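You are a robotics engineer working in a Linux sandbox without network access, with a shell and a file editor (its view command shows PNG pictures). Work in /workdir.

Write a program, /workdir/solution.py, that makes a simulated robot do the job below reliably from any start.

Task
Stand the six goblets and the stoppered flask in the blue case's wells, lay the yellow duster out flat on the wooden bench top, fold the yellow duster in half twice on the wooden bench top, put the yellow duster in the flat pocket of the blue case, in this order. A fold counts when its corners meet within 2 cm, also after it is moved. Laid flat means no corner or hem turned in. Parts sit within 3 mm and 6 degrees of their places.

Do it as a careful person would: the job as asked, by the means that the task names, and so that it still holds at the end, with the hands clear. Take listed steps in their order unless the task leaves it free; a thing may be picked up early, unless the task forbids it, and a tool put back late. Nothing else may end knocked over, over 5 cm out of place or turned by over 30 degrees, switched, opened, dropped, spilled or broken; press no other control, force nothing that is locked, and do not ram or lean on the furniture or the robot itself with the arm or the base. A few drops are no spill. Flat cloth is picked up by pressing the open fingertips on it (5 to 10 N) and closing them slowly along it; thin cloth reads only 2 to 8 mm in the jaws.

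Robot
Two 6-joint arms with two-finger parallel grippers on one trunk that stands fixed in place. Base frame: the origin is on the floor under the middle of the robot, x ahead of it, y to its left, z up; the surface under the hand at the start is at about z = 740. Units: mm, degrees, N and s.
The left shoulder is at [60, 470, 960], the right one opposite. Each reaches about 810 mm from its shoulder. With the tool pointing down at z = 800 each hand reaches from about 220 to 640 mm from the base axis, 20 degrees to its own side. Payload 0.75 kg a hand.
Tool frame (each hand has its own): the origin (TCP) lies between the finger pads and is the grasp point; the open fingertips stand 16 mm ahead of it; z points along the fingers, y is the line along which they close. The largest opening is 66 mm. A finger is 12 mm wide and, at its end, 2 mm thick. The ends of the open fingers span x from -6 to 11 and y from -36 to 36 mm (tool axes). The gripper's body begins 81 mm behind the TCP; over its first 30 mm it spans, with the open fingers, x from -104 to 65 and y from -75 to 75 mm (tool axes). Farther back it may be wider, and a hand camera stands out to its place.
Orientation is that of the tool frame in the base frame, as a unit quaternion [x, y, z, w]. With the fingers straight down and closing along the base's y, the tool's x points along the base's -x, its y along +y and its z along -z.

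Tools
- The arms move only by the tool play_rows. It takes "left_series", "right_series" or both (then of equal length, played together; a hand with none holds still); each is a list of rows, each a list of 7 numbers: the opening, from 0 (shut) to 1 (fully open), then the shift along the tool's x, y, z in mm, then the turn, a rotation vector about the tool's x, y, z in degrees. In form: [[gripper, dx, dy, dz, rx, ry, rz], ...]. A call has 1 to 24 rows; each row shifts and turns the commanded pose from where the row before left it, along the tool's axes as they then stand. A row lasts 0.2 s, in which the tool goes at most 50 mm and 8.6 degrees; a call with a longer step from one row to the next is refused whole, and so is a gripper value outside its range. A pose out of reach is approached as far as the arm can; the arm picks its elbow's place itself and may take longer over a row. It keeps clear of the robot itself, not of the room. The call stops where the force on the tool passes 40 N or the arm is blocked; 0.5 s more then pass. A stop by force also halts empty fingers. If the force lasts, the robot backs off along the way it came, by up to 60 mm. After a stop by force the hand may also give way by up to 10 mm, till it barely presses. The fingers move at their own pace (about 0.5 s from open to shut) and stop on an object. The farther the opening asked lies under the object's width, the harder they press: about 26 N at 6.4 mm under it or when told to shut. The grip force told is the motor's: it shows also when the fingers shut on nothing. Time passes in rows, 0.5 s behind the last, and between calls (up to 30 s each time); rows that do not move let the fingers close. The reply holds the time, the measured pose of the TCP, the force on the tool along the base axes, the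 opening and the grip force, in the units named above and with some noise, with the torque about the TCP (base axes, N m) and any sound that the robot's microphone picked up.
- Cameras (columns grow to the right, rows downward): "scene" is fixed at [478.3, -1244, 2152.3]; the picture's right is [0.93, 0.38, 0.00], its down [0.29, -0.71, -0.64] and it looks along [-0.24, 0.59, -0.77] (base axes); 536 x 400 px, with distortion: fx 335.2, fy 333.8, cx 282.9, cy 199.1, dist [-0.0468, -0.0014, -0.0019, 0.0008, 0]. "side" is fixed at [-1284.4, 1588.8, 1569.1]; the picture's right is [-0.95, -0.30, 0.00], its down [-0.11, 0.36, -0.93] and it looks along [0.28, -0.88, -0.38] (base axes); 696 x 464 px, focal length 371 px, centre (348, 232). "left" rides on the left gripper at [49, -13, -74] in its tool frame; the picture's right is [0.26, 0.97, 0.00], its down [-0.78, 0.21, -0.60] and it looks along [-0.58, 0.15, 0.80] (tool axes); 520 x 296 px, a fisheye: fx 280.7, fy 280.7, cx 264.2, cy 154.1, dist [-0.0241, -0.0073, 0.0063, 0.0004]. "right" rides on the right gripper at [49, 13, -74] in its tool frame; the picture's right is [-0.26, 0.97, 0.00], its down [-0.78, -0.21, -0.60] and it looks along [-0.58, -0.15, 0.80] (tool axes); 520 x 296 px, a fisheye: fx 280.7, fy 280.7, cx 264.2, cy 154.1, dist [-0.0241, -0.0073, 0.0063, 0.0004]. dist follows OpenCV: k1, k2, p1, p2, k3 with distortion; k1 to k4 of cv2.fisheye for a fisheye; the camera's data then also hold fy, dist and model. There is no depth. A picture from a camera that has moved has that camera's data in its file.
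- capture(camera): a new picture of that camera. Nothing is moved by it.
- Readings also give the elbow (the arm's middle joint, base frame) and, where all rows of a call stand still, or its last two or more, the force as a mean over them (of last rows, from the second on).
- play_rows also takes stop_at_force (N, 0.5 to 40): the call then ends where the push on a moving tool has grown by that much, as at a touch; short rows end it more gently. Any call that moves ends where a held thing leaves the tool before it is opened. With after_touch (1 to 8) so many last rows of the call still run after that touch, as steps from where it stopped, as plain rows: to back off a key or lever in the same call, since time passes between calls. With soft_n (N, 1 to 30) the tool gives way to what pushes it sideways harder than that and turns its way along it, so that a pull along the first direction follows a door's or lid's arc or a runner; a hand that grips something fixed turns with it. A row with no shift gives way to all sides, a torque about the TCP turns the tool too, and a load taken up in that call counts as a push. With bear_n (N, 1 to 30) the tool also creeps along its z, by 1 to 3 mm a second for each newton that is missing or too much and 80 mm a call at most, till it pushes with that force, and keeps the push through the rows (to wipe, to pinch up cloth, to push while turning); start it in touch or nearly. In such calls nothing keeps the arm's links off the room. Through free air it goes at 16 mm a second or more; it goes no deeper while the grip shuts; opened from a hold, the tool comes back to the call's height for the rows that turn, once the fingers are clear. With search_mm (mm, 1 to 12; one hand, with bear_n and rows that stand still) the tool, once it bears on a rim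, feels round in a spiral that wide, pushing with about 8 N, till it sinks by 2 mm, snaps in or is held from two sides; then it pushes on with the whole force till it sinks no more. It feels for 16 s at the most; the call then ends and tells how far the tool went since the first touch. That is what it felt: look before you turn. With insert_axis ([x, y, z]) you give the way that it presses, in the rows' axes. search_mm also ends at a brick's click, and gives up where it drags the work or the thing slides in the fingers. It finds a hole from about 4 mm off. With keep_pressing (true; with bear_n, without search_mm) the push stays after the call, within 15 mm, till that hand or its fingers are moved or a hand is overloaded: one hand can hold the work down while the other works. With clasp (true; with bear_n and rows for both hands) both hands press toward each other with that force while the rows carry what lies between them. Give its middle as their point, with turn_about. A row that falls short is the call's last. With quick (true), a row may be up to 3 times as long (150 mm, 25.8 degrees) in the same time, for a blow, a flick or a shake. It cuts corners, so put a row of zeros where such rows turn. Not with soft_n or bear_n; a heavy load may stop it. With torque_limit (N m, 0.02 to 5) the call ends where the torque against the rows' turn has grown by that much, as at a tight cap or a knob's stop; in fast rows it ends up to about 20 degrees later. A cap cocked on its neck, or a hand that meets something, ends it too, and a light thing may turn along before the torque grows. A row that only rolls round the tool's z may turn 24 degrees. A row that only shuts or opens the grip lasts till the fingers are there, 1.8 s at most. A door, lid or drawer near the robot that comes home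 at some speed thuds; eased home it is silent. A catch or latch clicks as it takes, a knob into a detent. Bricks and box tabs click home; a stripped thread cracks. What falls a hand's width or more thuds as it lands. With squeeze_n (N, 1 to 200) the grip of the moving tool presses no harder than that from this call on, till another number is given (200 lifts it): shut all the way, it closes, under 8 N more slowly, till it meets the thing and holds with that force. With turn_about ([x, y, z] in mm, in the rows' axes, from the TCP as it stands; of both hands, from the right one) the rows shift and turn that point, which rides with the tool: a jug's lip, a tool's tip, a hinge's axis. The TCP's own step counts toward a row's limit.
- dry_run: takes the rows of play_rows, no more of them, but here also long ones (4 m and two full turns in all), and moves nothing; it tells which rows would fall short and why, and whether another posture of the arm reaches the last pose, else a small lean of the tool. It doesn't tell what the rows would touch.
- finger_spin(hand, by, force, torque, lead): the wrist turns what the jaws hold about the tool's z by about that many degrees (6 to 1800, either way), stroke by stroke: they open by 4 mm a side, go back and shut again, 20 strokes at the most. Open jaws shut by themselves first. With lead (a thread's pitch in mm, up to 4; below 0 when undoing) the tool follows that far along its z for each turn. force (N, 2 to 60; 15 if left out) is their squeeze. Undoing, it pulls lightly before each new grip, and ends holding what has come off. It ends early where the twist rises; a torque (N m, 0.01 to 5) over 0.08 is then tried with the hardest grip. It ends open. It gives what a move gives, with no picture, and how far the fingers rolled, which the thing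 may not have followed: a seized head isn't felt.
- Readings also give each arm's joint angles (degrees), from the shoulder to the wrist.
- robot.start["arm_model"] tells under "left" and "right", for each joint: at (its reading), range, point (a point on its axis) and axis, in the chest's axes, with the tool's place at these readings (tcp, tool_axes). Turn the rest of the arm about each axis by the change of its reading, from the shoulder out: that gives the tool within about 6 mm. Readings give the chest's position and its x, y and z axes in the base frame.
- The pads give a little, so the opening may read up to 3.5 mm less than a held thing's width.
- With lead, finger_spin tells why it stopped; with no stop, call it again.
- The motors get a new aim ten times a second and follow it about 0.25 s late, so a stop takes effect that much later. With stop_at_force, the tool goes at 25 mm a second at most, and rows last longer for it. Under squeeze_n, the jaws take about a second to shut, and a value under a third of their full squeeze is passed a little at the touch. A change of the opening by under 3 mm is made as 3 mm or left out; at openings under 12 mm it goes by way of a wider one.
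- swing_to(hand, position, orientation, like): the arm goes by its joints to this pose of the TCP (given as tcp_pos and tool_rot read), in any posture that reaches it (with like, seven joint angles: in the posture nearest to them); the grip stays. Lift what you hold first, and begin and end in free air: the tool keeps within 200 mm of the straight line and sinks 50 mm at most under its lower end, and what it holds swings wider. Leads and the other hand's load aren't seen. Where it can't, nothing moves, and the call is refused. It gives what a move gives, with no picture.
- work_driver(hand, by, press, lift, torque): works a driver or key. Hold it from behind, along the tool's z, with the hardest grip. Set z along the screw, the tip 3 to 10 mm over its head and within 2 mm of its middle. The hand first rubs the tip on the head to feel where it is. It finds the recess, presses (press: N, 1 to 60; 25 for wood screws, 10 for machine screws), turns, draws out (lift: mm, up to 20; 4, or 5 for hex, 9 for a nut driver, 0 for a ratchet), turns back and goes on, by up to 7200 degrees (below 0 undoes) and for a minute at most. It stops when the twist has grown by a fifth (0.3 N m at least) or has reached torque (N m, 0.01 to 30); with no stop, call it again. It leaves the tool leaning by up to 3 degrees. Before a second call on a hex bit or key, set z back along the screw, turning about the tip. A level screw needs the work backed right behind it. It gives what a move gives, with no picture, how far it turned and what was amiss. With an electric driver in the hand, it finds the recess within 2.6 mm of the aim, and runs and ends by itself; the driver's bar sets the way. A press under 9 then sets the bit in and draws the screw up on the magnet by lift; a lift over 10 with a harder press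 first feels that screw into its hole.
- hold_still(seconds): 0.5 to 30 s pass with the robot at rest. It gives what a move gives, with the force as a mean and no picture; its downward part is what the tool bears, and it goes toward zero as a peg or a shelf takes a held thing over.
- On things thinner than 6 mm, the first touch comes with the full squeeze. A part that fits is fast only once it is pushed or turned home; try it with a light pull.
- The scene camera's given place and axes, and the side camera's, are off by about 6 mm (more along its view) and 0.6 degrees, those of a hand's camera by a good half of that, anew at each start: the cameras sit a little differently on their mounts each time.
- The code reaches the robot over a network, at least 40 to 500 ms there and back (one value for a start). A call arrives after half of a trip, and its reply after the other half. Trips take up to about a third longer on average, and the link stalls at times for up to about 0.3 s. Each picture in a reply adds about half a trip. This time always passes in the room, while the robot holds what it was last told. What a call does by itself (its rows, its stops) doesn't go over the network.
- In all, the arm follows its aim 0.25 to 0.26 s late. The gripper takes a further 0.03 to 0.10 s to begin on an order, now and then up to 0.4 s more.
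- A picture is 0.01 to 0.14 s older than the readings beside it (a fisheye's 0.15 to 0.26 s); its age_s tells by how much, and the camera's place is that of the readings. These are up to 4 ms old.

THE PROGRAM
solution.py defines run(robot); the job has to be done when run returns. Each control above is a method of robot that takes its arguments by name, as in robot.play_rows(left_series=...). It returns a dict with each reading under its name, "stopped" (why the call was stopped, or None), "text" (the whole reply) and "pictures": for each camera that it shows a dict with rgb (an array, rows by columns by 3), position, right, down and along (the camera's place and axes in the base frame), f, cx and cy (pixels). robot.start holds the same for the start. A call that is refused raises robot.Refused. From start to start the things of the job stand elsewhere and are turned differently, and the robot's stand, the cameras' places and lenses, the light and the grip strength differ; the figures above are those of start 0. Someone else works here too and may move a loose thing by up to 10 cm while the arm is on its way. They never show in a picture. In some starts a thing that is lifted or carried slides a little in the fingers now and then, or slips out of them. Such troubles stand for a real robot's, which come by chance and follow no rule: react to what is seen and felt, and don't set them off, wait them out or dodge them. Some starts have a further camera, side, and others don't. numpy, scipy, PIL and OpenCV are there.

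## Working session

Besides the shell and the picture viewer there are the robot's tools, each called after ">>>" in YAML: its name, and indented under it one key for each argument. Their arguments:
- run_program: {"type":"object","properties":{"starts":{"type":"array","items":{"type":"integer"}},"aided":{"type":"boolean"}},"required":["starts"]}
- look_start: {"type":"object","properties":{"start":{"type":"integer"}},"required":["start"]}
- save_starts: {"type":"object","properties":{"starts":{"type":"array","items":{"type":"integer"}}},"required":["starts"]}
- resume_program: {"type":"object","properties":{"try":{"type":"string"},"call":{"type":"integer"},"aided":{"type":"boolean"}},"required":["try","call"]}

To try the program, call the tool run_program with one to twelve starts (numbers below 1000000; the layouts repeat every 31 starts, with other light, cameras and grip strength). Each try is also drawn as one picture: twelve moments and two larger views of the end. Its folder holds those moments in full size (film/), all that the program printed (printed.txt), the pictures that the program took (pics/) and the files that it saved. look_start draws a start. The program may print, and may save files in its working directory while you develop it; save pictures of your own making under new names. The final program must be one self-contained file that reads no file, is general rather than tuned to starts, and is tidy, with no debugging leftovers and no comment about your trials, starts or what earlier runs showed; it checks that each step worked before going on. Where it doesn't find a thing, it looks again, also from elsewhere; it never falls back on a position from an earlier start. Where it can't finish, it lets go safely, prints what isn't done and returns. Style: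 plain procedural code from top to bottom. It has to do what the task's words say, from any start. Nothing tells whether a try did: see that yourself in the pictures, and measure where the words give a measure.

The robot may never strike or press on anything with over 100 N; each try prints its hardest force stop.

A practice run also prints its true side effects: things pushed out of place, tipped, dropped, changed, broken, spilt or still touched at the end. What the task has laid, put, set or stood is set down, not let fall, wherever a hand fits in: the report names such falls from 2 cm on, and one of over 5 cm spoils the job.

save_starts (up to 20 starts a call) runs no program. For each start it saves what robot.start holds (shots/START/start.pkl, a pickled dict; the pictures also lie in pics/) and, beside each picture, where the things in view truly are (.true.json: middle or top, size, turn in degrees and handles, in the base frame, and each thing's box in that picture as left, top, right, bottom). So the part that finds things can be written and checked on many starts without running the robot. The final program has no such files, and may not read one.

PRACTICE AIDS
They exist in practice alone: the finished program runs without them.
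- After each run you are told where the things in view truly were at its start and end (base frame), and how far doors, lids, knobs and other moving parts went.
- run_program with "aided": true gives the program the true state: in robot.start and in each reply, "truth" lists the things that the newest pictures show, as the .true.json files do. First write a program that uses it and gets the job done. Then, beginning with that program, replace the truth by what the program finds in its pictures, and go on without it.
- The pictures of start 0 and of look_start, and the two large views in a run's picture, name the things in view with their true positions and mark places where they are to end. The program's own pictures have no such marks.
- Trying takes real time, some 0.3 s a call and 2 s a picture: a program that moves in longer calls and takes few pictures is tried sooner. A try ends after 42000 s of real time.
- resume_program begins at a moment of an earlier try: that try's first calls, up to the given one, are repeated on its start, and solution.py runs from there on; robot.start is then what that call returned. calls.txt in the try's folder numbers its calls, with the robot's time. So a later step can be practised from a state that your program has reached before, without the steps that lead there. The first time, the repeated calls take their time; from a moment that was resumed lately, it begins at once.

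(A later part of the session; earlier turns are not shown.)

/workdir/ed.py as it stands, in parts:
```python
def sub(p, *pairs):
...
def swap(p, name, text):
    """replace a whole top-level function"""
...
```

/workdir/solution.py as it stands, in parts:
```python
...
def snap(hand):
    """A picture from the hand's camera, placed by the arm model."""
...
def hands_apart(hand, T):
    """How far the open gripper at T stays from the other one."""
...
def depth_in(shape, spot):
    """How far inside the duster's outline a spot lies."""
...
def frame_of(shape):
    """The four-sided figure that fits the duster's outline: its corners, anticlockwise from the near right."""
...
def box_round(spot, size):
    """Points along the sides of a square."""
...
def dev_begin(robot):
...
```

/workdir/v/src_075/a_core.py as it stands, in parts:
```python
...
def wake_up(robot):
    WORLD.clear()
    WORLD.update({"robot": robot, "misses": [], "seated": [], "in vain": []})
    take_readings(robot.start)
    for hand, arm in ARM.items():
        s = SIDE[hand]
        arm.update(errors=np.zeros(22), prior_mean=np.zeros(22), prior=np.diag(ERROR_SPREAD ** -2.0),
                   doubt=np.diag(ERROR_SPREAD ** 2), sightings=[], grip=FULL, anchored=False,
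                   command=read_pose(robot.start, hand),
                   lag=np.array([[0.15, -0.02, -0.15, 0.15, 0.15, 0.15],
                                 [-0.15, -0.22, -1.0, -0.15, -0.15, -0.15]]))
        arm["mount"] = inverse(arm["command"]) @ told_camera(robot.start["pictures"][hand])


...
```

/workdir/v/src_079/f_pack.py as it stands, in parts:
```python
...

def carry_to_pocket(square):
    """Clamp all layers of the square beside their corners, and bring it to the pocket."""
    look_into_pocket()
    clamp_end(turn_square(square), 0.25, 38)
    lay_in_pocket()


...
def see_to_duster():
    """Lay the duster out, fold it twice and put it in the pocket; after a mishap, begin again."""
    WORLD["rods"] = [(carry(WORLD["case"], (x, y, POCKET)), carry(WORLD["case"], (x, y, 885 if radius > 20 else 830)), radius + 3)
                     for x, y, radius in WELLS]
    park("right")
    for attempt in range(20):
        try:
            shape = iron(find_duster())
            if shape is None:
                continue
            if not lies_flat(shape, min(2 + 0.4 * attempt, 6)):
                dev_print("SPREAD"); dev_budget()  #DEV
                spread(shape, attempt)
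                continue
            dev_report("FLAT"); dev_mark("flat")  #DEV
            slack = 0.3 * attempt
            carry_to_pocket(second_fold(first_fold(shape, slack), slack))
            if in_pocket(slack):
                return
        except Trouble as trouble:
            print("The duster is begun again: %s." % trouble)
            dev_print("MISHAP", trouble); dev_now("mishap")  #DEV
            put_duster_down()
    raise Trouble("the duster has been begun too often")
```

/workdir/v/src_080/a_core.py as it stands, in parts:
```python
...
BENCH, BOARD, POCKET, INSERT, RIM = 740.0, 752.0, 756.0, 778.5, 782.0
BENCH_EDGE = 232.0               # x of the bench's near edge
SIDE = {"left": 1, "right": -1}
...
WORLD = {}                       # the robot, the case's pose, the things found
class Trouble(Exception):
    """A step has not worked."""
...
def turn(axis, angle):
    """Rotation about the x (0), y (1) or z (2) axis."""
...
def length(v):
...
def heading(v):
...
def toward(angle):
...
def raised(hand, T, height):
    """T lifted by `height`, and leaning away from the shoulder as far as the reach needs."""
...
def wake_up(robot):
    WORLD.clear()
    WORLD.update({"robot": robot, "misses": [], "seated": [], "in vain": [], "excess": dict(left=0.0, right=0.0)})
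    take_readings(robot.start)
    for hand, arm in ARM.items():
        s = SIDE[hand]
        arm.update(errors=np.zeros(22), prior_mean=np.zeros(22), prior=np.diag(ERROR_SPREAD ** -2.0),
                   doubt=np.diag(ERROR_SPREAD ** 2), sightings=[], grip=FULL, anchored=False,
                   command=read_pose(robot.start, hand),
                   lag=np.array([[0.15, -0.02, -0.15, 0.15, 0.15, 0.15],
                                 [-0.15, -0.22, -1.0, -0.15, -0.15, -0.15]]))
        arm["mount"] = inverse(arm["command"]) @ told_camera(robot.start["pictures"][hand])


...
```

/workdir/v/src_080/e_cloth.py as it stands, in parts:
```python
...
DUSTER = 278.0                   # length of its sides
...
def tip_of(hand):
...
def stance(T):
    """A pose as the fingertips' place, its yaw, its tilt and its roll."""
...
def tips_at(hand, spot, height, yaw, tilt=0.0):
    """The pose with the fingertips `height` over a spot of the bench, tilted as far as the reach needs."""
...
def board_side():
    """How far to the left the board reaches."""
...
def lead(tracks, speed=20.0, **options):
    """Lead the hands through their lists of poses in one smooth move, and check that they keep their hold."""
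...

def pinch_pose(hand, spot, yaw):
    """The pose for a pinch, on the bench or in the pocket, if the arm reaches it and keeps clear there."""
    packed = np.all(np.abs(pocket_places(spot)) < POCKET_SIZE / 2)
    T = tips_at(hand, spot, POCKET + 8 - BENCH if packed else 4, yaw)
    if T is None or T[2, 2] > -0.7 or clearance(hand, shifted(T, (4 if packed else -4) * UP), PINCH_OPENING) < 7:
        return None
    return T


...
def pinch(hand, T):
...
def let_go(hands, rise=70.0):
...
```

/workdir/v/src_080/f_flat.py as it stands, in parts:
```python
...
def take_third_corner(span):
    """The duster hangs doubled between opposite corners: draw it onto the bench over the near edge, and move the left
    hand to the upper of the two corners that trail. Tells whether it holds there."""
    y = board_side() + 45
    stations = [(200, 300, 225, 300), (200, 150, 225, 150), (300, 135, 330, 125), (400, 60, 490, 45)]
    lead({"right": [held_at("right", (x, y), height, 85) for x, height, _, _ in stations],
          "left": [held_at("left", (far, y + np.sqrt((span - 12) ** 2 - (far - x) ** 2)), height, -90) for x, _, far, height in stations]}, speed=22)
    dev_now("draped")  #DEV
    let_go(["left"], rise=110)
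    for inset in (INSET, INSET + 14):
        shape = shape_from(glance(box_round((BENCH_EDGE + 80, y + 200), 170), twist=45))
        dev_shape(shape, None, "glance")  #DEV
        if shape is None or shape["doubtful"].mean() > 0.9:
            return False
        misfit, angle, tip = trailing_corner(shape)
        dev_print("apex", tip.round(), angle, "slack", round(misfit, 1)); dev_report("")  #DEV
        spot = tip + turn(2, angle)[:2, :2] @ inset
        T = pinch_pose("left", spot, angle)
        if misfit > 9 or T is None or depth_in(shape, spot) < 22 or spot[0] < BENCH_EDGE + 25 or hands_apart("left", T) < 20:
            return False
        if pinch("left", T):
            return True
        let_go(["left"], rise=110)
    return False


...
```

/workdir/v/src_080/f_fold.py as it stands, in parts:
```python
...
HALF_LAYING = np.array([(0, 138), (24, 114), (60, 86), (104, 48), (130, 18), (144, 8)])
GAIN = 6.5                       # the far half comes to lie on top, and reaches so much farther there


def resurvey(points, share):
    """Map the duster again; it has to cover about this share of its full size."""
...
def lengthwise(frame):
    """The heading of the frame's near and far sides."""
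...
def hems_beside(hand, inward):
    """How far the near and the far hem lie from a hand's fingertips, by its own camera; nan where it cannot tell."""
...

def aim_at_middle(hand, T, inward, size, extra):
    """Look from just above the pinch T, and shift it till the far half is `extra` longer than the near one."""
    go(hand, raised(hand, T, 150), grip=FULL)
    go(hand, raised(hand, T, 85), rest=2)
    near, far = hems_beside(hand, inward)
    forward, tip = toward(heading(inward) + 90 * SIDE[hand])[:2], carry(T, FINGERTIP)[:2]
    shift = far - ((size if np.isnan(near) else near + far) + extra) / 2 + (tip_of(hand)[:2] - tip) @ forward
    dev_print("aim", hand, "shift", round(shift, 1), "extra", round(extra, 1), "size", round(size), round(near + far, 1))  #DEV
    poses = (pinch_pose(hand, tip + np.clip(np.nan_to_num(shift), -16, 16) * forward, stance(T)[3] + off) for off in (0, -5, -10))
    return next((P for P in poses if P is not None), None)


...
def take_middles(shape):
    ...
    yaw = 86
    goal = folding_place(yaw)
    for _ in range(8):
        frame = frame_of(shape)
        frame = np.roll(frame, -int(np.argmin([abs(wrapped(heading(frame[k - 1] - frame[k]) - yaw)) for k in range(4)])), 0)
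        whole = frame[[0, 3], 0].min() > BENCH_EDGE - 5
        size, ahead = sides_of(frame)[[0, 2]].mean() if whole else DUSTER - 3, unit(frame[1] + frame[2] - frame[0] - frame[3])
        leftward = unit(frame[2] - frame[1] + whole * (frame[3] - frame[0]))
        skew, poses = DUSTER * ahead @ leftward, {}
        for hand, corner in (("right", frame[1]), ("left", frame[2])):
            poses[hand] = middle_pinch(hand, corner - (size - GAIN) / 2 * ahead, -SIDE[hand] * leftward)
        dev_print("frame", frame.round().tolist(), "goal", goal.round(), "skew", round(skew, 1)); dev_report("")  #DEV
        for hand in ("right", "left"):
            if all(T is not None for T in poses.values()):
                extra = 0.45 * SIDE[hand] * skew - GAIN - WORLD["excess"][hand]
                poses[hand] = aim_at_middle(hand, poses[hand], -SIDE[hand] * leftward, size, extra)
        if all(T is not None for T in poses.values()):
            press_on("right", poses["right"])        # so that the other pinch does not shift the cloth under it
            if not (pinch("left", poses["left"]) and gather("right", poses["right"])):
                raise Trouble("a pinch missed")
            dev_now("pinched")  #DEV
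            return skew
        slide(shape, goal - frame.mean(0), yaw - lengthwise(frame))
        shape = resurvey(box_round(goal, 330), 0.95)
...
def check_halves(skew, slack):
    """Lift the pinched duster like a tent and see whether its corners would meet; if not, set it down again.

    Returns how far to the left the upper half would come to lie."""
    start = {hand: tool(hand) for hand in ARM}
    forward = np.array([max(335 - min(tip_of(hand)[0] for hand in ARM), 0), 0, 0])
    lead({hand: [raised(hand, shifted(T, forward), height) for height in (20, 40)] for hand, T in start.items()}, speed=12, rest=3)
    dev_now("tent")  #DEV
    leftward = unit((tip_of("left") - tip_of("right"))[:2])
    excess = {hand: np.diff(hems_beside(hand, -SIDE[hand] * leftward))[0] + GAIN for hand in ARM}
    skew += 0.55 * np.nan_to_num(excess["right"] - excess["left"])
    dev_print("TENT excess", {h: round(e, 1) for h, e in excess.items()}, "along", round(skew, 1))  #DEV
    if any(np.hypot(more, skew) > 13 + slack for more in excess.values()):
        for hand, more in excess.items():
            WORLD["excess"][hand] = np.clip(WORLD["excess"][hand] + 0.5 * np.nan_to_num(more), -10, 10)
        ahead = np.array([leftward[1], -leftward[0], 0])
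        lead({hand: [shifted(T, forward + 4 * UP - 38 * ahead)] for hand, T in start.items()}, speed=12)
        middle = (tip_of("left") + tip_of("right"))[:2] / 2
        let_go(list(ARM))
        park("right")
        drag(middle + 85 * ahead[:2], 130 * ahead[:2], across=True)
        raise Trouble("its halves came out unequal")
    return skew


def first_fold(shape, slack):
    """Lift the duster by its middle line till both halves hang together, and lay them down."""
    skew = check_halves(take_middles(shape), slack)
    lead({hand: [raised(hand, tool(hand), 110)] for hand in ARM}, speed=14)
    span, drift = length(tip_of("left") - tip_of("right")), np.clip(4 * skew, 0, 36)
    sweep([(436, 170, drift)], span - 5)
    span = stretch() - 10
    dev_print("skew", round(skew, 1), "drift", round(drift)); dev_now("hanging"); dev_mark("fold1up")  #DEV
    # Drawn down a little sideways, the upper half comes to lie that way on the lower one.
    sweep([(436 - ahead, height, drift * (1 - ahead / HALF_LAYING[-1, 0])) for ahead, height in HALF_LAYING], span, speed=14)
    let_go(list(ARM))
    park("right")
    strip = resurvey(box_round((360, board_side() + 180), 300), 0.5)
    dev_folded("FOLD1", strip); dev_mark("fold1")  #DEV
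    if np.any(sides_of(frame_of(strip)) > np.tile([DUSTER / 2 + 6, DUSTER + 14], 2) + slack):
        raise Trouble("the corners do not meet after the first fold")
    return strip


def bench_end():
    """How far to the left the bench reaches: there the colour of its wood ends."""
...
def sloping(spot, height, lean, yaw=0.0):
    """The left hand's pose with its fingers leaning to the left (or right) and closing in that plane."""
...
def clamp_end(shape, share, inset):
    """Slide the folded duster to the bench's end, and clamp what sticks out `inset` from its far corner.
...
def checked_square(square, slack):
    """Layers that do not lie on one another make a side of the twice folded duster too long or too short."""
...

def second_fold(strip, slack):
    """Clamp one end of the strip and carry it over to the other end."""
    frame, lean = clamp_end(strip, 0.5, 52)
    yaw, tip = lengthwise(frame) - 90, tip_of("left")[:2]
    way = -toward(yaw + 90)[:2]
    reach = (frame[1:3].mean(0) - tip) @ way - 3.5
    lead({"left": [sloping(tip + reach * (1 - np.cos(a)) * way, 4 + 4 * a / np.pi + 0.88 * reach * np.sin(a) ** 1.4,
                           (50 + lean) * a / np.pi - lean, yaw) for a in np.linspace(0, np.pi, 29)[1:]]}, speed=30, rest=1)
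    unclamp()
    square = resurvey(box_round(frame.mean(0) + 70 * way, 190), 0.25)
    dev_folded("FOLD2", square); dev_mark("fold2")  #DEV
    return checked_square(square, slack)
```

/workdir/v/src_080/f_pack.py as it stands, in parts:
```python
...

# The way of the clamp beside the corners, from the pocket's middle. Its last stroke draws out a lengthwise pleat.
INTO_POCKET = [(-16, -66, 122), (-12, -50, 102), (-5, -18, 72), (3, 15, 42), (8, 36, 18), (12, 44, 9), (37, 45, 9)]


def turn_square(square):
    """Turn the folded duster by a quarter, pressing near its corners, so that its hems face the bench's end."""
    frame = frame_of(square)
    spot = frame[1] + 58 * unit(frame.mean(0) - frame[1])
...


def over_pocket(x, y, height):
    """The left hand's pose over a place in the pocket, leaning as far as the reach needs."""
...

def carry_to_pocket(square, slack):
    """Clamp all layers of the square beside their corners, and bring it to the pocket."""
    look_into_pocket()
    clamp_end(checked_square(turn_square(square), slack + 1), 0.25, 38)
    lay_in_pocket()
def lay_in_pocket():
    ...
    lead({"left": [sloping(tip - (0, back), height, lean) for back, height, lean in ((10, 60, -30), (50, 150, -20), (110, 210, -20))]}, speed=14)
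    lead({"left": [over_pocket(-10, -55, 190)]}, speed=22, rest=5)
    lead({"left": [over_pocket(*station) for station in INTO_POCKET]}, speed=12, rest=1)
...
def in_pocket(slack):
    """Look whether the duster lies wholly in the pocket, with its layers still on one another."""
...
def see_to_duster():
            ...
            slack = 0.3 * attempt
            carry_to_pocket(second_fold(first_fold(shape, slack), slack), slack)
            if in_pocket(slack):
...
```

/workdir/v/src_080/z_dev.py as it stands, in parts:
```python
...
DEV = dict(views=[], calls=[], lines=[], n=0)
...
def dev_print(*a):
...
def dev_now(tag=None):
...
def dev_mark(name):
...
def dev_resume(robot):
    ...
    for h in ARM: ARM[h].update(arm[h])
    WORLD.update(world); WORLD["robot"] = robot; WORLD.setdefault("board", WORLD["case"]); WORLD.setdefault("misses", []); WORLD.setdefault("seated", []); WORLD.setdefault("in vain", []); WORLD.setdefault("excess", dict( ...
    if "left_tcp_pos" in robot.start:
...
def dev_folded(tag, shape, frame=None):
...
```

View /workdir/v/a.png

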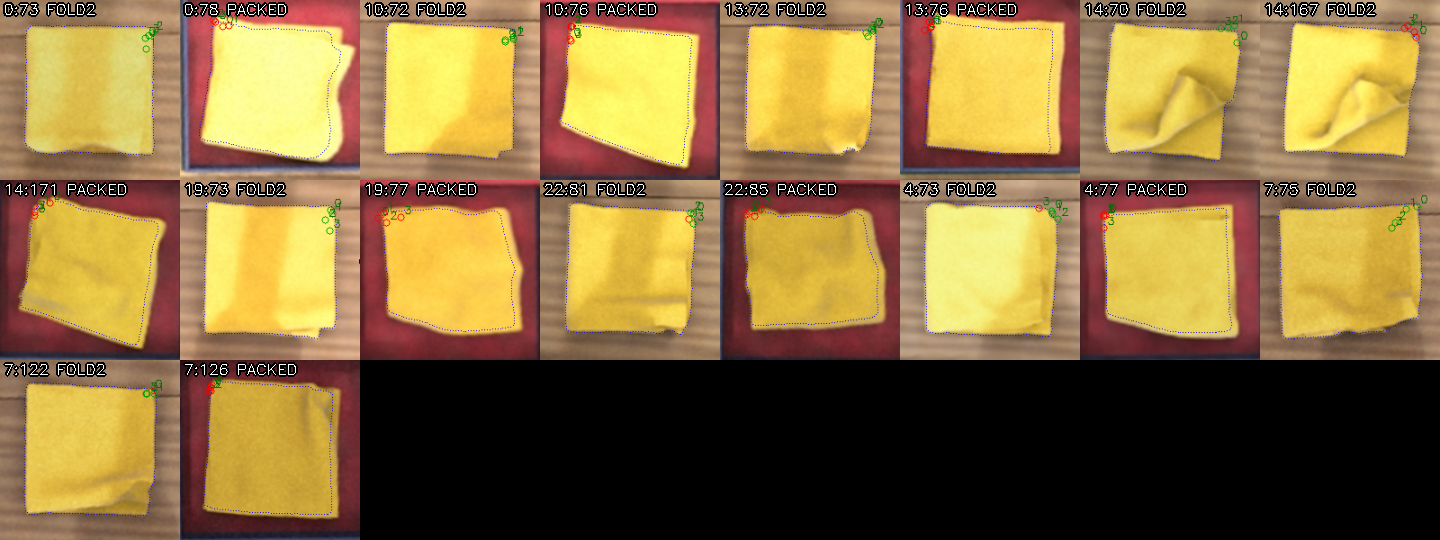

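```bash
cd /workdir
grep -h "  hem " runs/080_start14/log.txt | cut -c1-70 | head -8
python3 - <<'EOF'
from ed import *
sub('src/a_core.py',(', "in vain": [], "excess": dict(left=0.0, right=0.0)})',', "in vain": []})'))
sub('src/e_cloth.py',("def pinch_pose(hand, spot, yaw):","def pinch_pose(hand, spot, yaw, tilt=0.0):"),
 ("T = tips_at(hand, spot, POCKET + 8 - BENCH if packed else 4, yaw)","T = tips_at(hand, spot, POCKET + 8 - BENCH if packed else 4, yaw, tilt)"))
sub('src/f_fold.py',
("""                extra = 0.45 * SIDE[hand] * skew - GAIN - WORLD["excess"][hand]
                poses[hand] = aim_at_middle(hand, poses[hand], -SIDE[hand] * leftward, size, extra)""",
"""                poses[hand] = aim_at_middle(hand, poses[hand], -SIDE[hand] * leftward, size)"""),
("def aim_at_middle(hand, T, inward, size, extra):\n    \"\"\"Look from just above the pinch T, and shift it till the far half is `extra` longer than the near one.\"\"\"",
 "def aim_at_middle(hand, T, inward, size):\n    \"\"\"Look from just above the pinch T, and shift it till the cloth reaches equally far on both its sides.\"\"\""),
("    shift = far - ((size if np.isnan(near) else near + far) + extra) / 2 + (tip_of(hand)[:2] - tip) @ forward\n",
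 "    halves = [half for half in (far - size / 2, size / 2 - near) if not np.isnan(half)]\n    shift = np.mean(halves) + (tip_of(hand)[:2] - tip) @ forward - CREEP[hand] if halves else 0.0\n"),
('round(shift, 1), "extra", round(extra, 1), "size"','round(shift, 1), "extra", 2 * CREEP[hand], "size"'),
("np.clip(np.nan_to_num(shift), -16, 16)","np.clip(shift, -16, 16)"),
("corner - (size - GAIN) / 2 * ahead","corner - size / 2 * ahead"),
("GAIN = 6.5                       # the far half comes to lie on top, and reaches so much farther there\n",
 "GAIN = 5.0                       # the half that comes to lie on top reaches so much farther there\nCREEP = {\"left\": 0.0, \"right\": 1.5}      # of the fingertips, forward, as they press\n"),
("""        for hand, more in excess.items():
            WORLD["excess"][hand] = np.clip(WORLD["excess"][hand] + 0.5 * np.nan_to_num(more), -10, 10)
""",""),
("skew, poses = DUSTER * ahead @ leftward, {}","skew, poses = 0.6 * DUSTER * ahead @ leftward, {}"),
("np.hypot(more, skew) > 13 + slack","np.hypot(more, skew - np.clip(skew, 0, 8)) > 14 + slack"),
("drift = length(tip_of(\"left\") - tip_of(\"right\")), np.clip(4 * skew, 0, 36)","drift = length(tip_of(\"left\") - tip_of(\"right\")), np.clip(4 * skew, 0, 32)"))
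swap('src/f_fold.py','second_fold','''def second_fold(strip, slack):
    """Lift the strip by its middle till both halves hang together, and lay them down toward the bench's end."""
    frame, y = frame_of(strip), bench_end() - 190
    across = toward(lengthwise(frame) - 90)[:2]
    T = pinch_pose("left", frame.mean(0), heading(across))
    T = None if T is None else aim_at_middle("left", T, across, DUSTER)
    if T is None or not pinch("left", T):
        raise Trouble("the pinch in the strip's middle missed")
    lead({"left": [raised("left", T, height) for height in (30, 50)]}, speed=12, rest=3)
    dev_now("tent2")  #DEV
    ends = hems_beside("left", across)
    lead({"left": [raised("left", T, 170)]}, speed=14)
    lead({"left": [sloping((385, y), 170, 0)]}, speed=20, rest=4)
    dev_now("hanging2"); snap("left"); dev_mark("fold2up")  #DEV
    lead({"left": [sloping((385, y + ahead), height, 0) for ahead, height in HALF_LAYING]}, speed=14)
    dev_now("laid2")  #DEV
    let_go(["left"])
    square = resurvey(box_round((385, y + 70), 190), 0.25)
    dev_folded("FOLD2", square); dev_mark("fold2")  #DEV
    return checked_square(square, slack)
''')
swap('src/f_pack.py','turn_square','')
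sub('src/f_pack.py',("def carry_to_pocket(square, slack):\n    \"\"\"Clamp all layers of the square beside their corners, and bring it to the pocket.\"\"\"","def carry_to_pocket(square):\n    \"\"\"Clamp all layers of the square in the middle of its last crease, and bring it to the pocket.\"\"\""),
("clamp_end(checked_square(turn_square(square), slack + 1), 0.25, 38)","clamp_end(square, 0.25, 70)"),
("carry_to_pocket(second_fold(first_fold(shape, slack), slack), slack)","carry_to_pocket(second_fold(first_fold(shape, slack), slack))"),
("# The way of the clamp beside the corners, from the pocket's middle. Its last stroke draws out a lengthwise pleat.\nINTO_POCKET = [(-16, -66, 122), (-12, -50, 102), (-5, -18, 72), (3, 15, 42), (8, 36, 18), (12, 44, 9), (37, 45, 9)]",
 "# The way of the clamp, from the pocket's middle.\nINTO_POCKET = [(0, -66, 122), (0, -48, 102), (0, -16, 74), (0, 18, 44), (0, 40, 19), (0, 50, 9)]"),
("lead({\"left\": [over_pocket(-10, -55, 190)]}, speed=22, rest=5)","lead({\"left\": [over_pocket(0, -60, 190)]}, speed=22, rest=5)\n    dev_now(\"over pocket\"); snap(\"left\")  #DEV"))
sub('src/f_flat.py',("""        spot = tip + turn(2, angle)[:2, :2] @ inset
        T = pinch_pose("left", spot, angle)
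        if misfit > 9 or T is None or depth_in(shape, spot) < 22 or spot[0] < BENCH_EDGE + 25 or hands_apart("left", T) < 20:
""","""        spot = tip + turn(2, angle)[:2, :2] @ inset
        poses = (pinch_pose("left", spot, angle + off, tilt) for off, tilt in product((0, -7, 7, 14), (0, 8, 14, 20)))
        T = next((T for T in poses if T is not None and hands_apart("left", T) > 16), None)
        dev_print("third", spot.round(), T is not None and stance(T).round(), round(depth_in(shape, spot)))  #DEV
        if misfit > 5 or T is None or depth_in(shape, spot) < 22 or spot[0] < BENCH_EDGE + 25:
"""))
EOF
cat > src/t_fold.py <<'EOF'

def main(robot):
    dev_begin(robot)
    strip = resurvey(box_round((360, board_side() + 180), 300), 0.5)
    dev_folded("FOLD1", strip)
    carry_to_pocket(second_fold(strip, 30))
    in_pocket(0)
EOF
sed -i 's/; WORLD.setdefault("excess", dict(left=0.0, right=0.0))//' src/z_dev.py
./build.sh t_fold runs/080_start14/mark_fold1.pkl; python3 names.py solution.py; grep -n "MARK fold1" runs/080_start{14,10,0,13}/log.txt; sed -n '/^def lay_in_pocket/,/^def in_pocket/p' src/f_pack.py
```

```text
[315 761s]   hem -1 33 from 42.0 to 147.0 slope 1.0 at 136.7
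[315 761s]   hem 1 21 from -6.0 to 147.0 slope 0.9 at 137.3
[318 766s]   hem -1 21 from -6.0 to 54.0 slope 0.1 at 137.5
[318 766s]   hem 1 15 from -6.0 to 36.0 slope 0.5 at 139.4
[334 799s]   hem -1 25 from -6.0 to 72.0 slope 0.6 at 99.8
[334 799s]   hem 1 20 from -6.0 to 135.0 slope -1.6 at 104.0
[335 799s]   hem -1 38 from 12.0 to 147.0 slope -1.8 at 106.0
[335 799s]   hem 1 20 from -6.0 to 84.0 slope -1.0 at 104.0
runs/080_start14/mark_fold1.pkl call 955
unused: ['JOB', 'gripper_body']
twice: {'run'}
runs/080_start14/log.txt:135:[342 814s] MARK fold1up call 342
runs/080_start14/log.txt:138:[349 833s] MARK fold1 call 349
runs/080_start14/log.txt:359:[948 2235s] MARK fold1up call 948
runs/080_start14/log.txt:362:[955 2253s] MARK fold1 call 955
runs/080_start10/log.txt:139:[355 762s] MARK fold1up call 355
runs/080_start10/log.txt:142:[363 782s] MARK fold1 call 363
runs/080_start0/log.txt:120:[230 430s] MARK fold1up call 230
runs/080_start0/log.txt:123:[237 446s] MARK fold1 call 237
runs/080_start0/log.txt:195:[388 749s] MARK fold1up call 388
runs/080_start0/log.txt:198:[395 765s] MARK fold1 call 395
runs/080_start13/log.txt:182:[372 720s] MARK fold1up call 372
runs/080_start13/log.txt:185:[380 740s] MARK fold1 call 380
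def lay_in_pocket():
    """Lift the clamped square and draw it down into the pocket from the right to the left."""
    tip = tip_of("left")[:2]
    lead({"left": [sloping(tip - (0, back), height, lean) for back, height, lean in ((10, 60, -30), (50, 150, -20), (110, 210, -20))]}, speed=14)
    lead({"left": [over_pocket(0, -60, 190)]}, speed=22, rest=5)
    dev_now("over pocket"); snap("left")  #DEV
    lead({"left": [over_pocket(*station) for station in INTO_POCKET]}, speed=12, rest=1)
    unclamp()


def in_pocket(slack):
```

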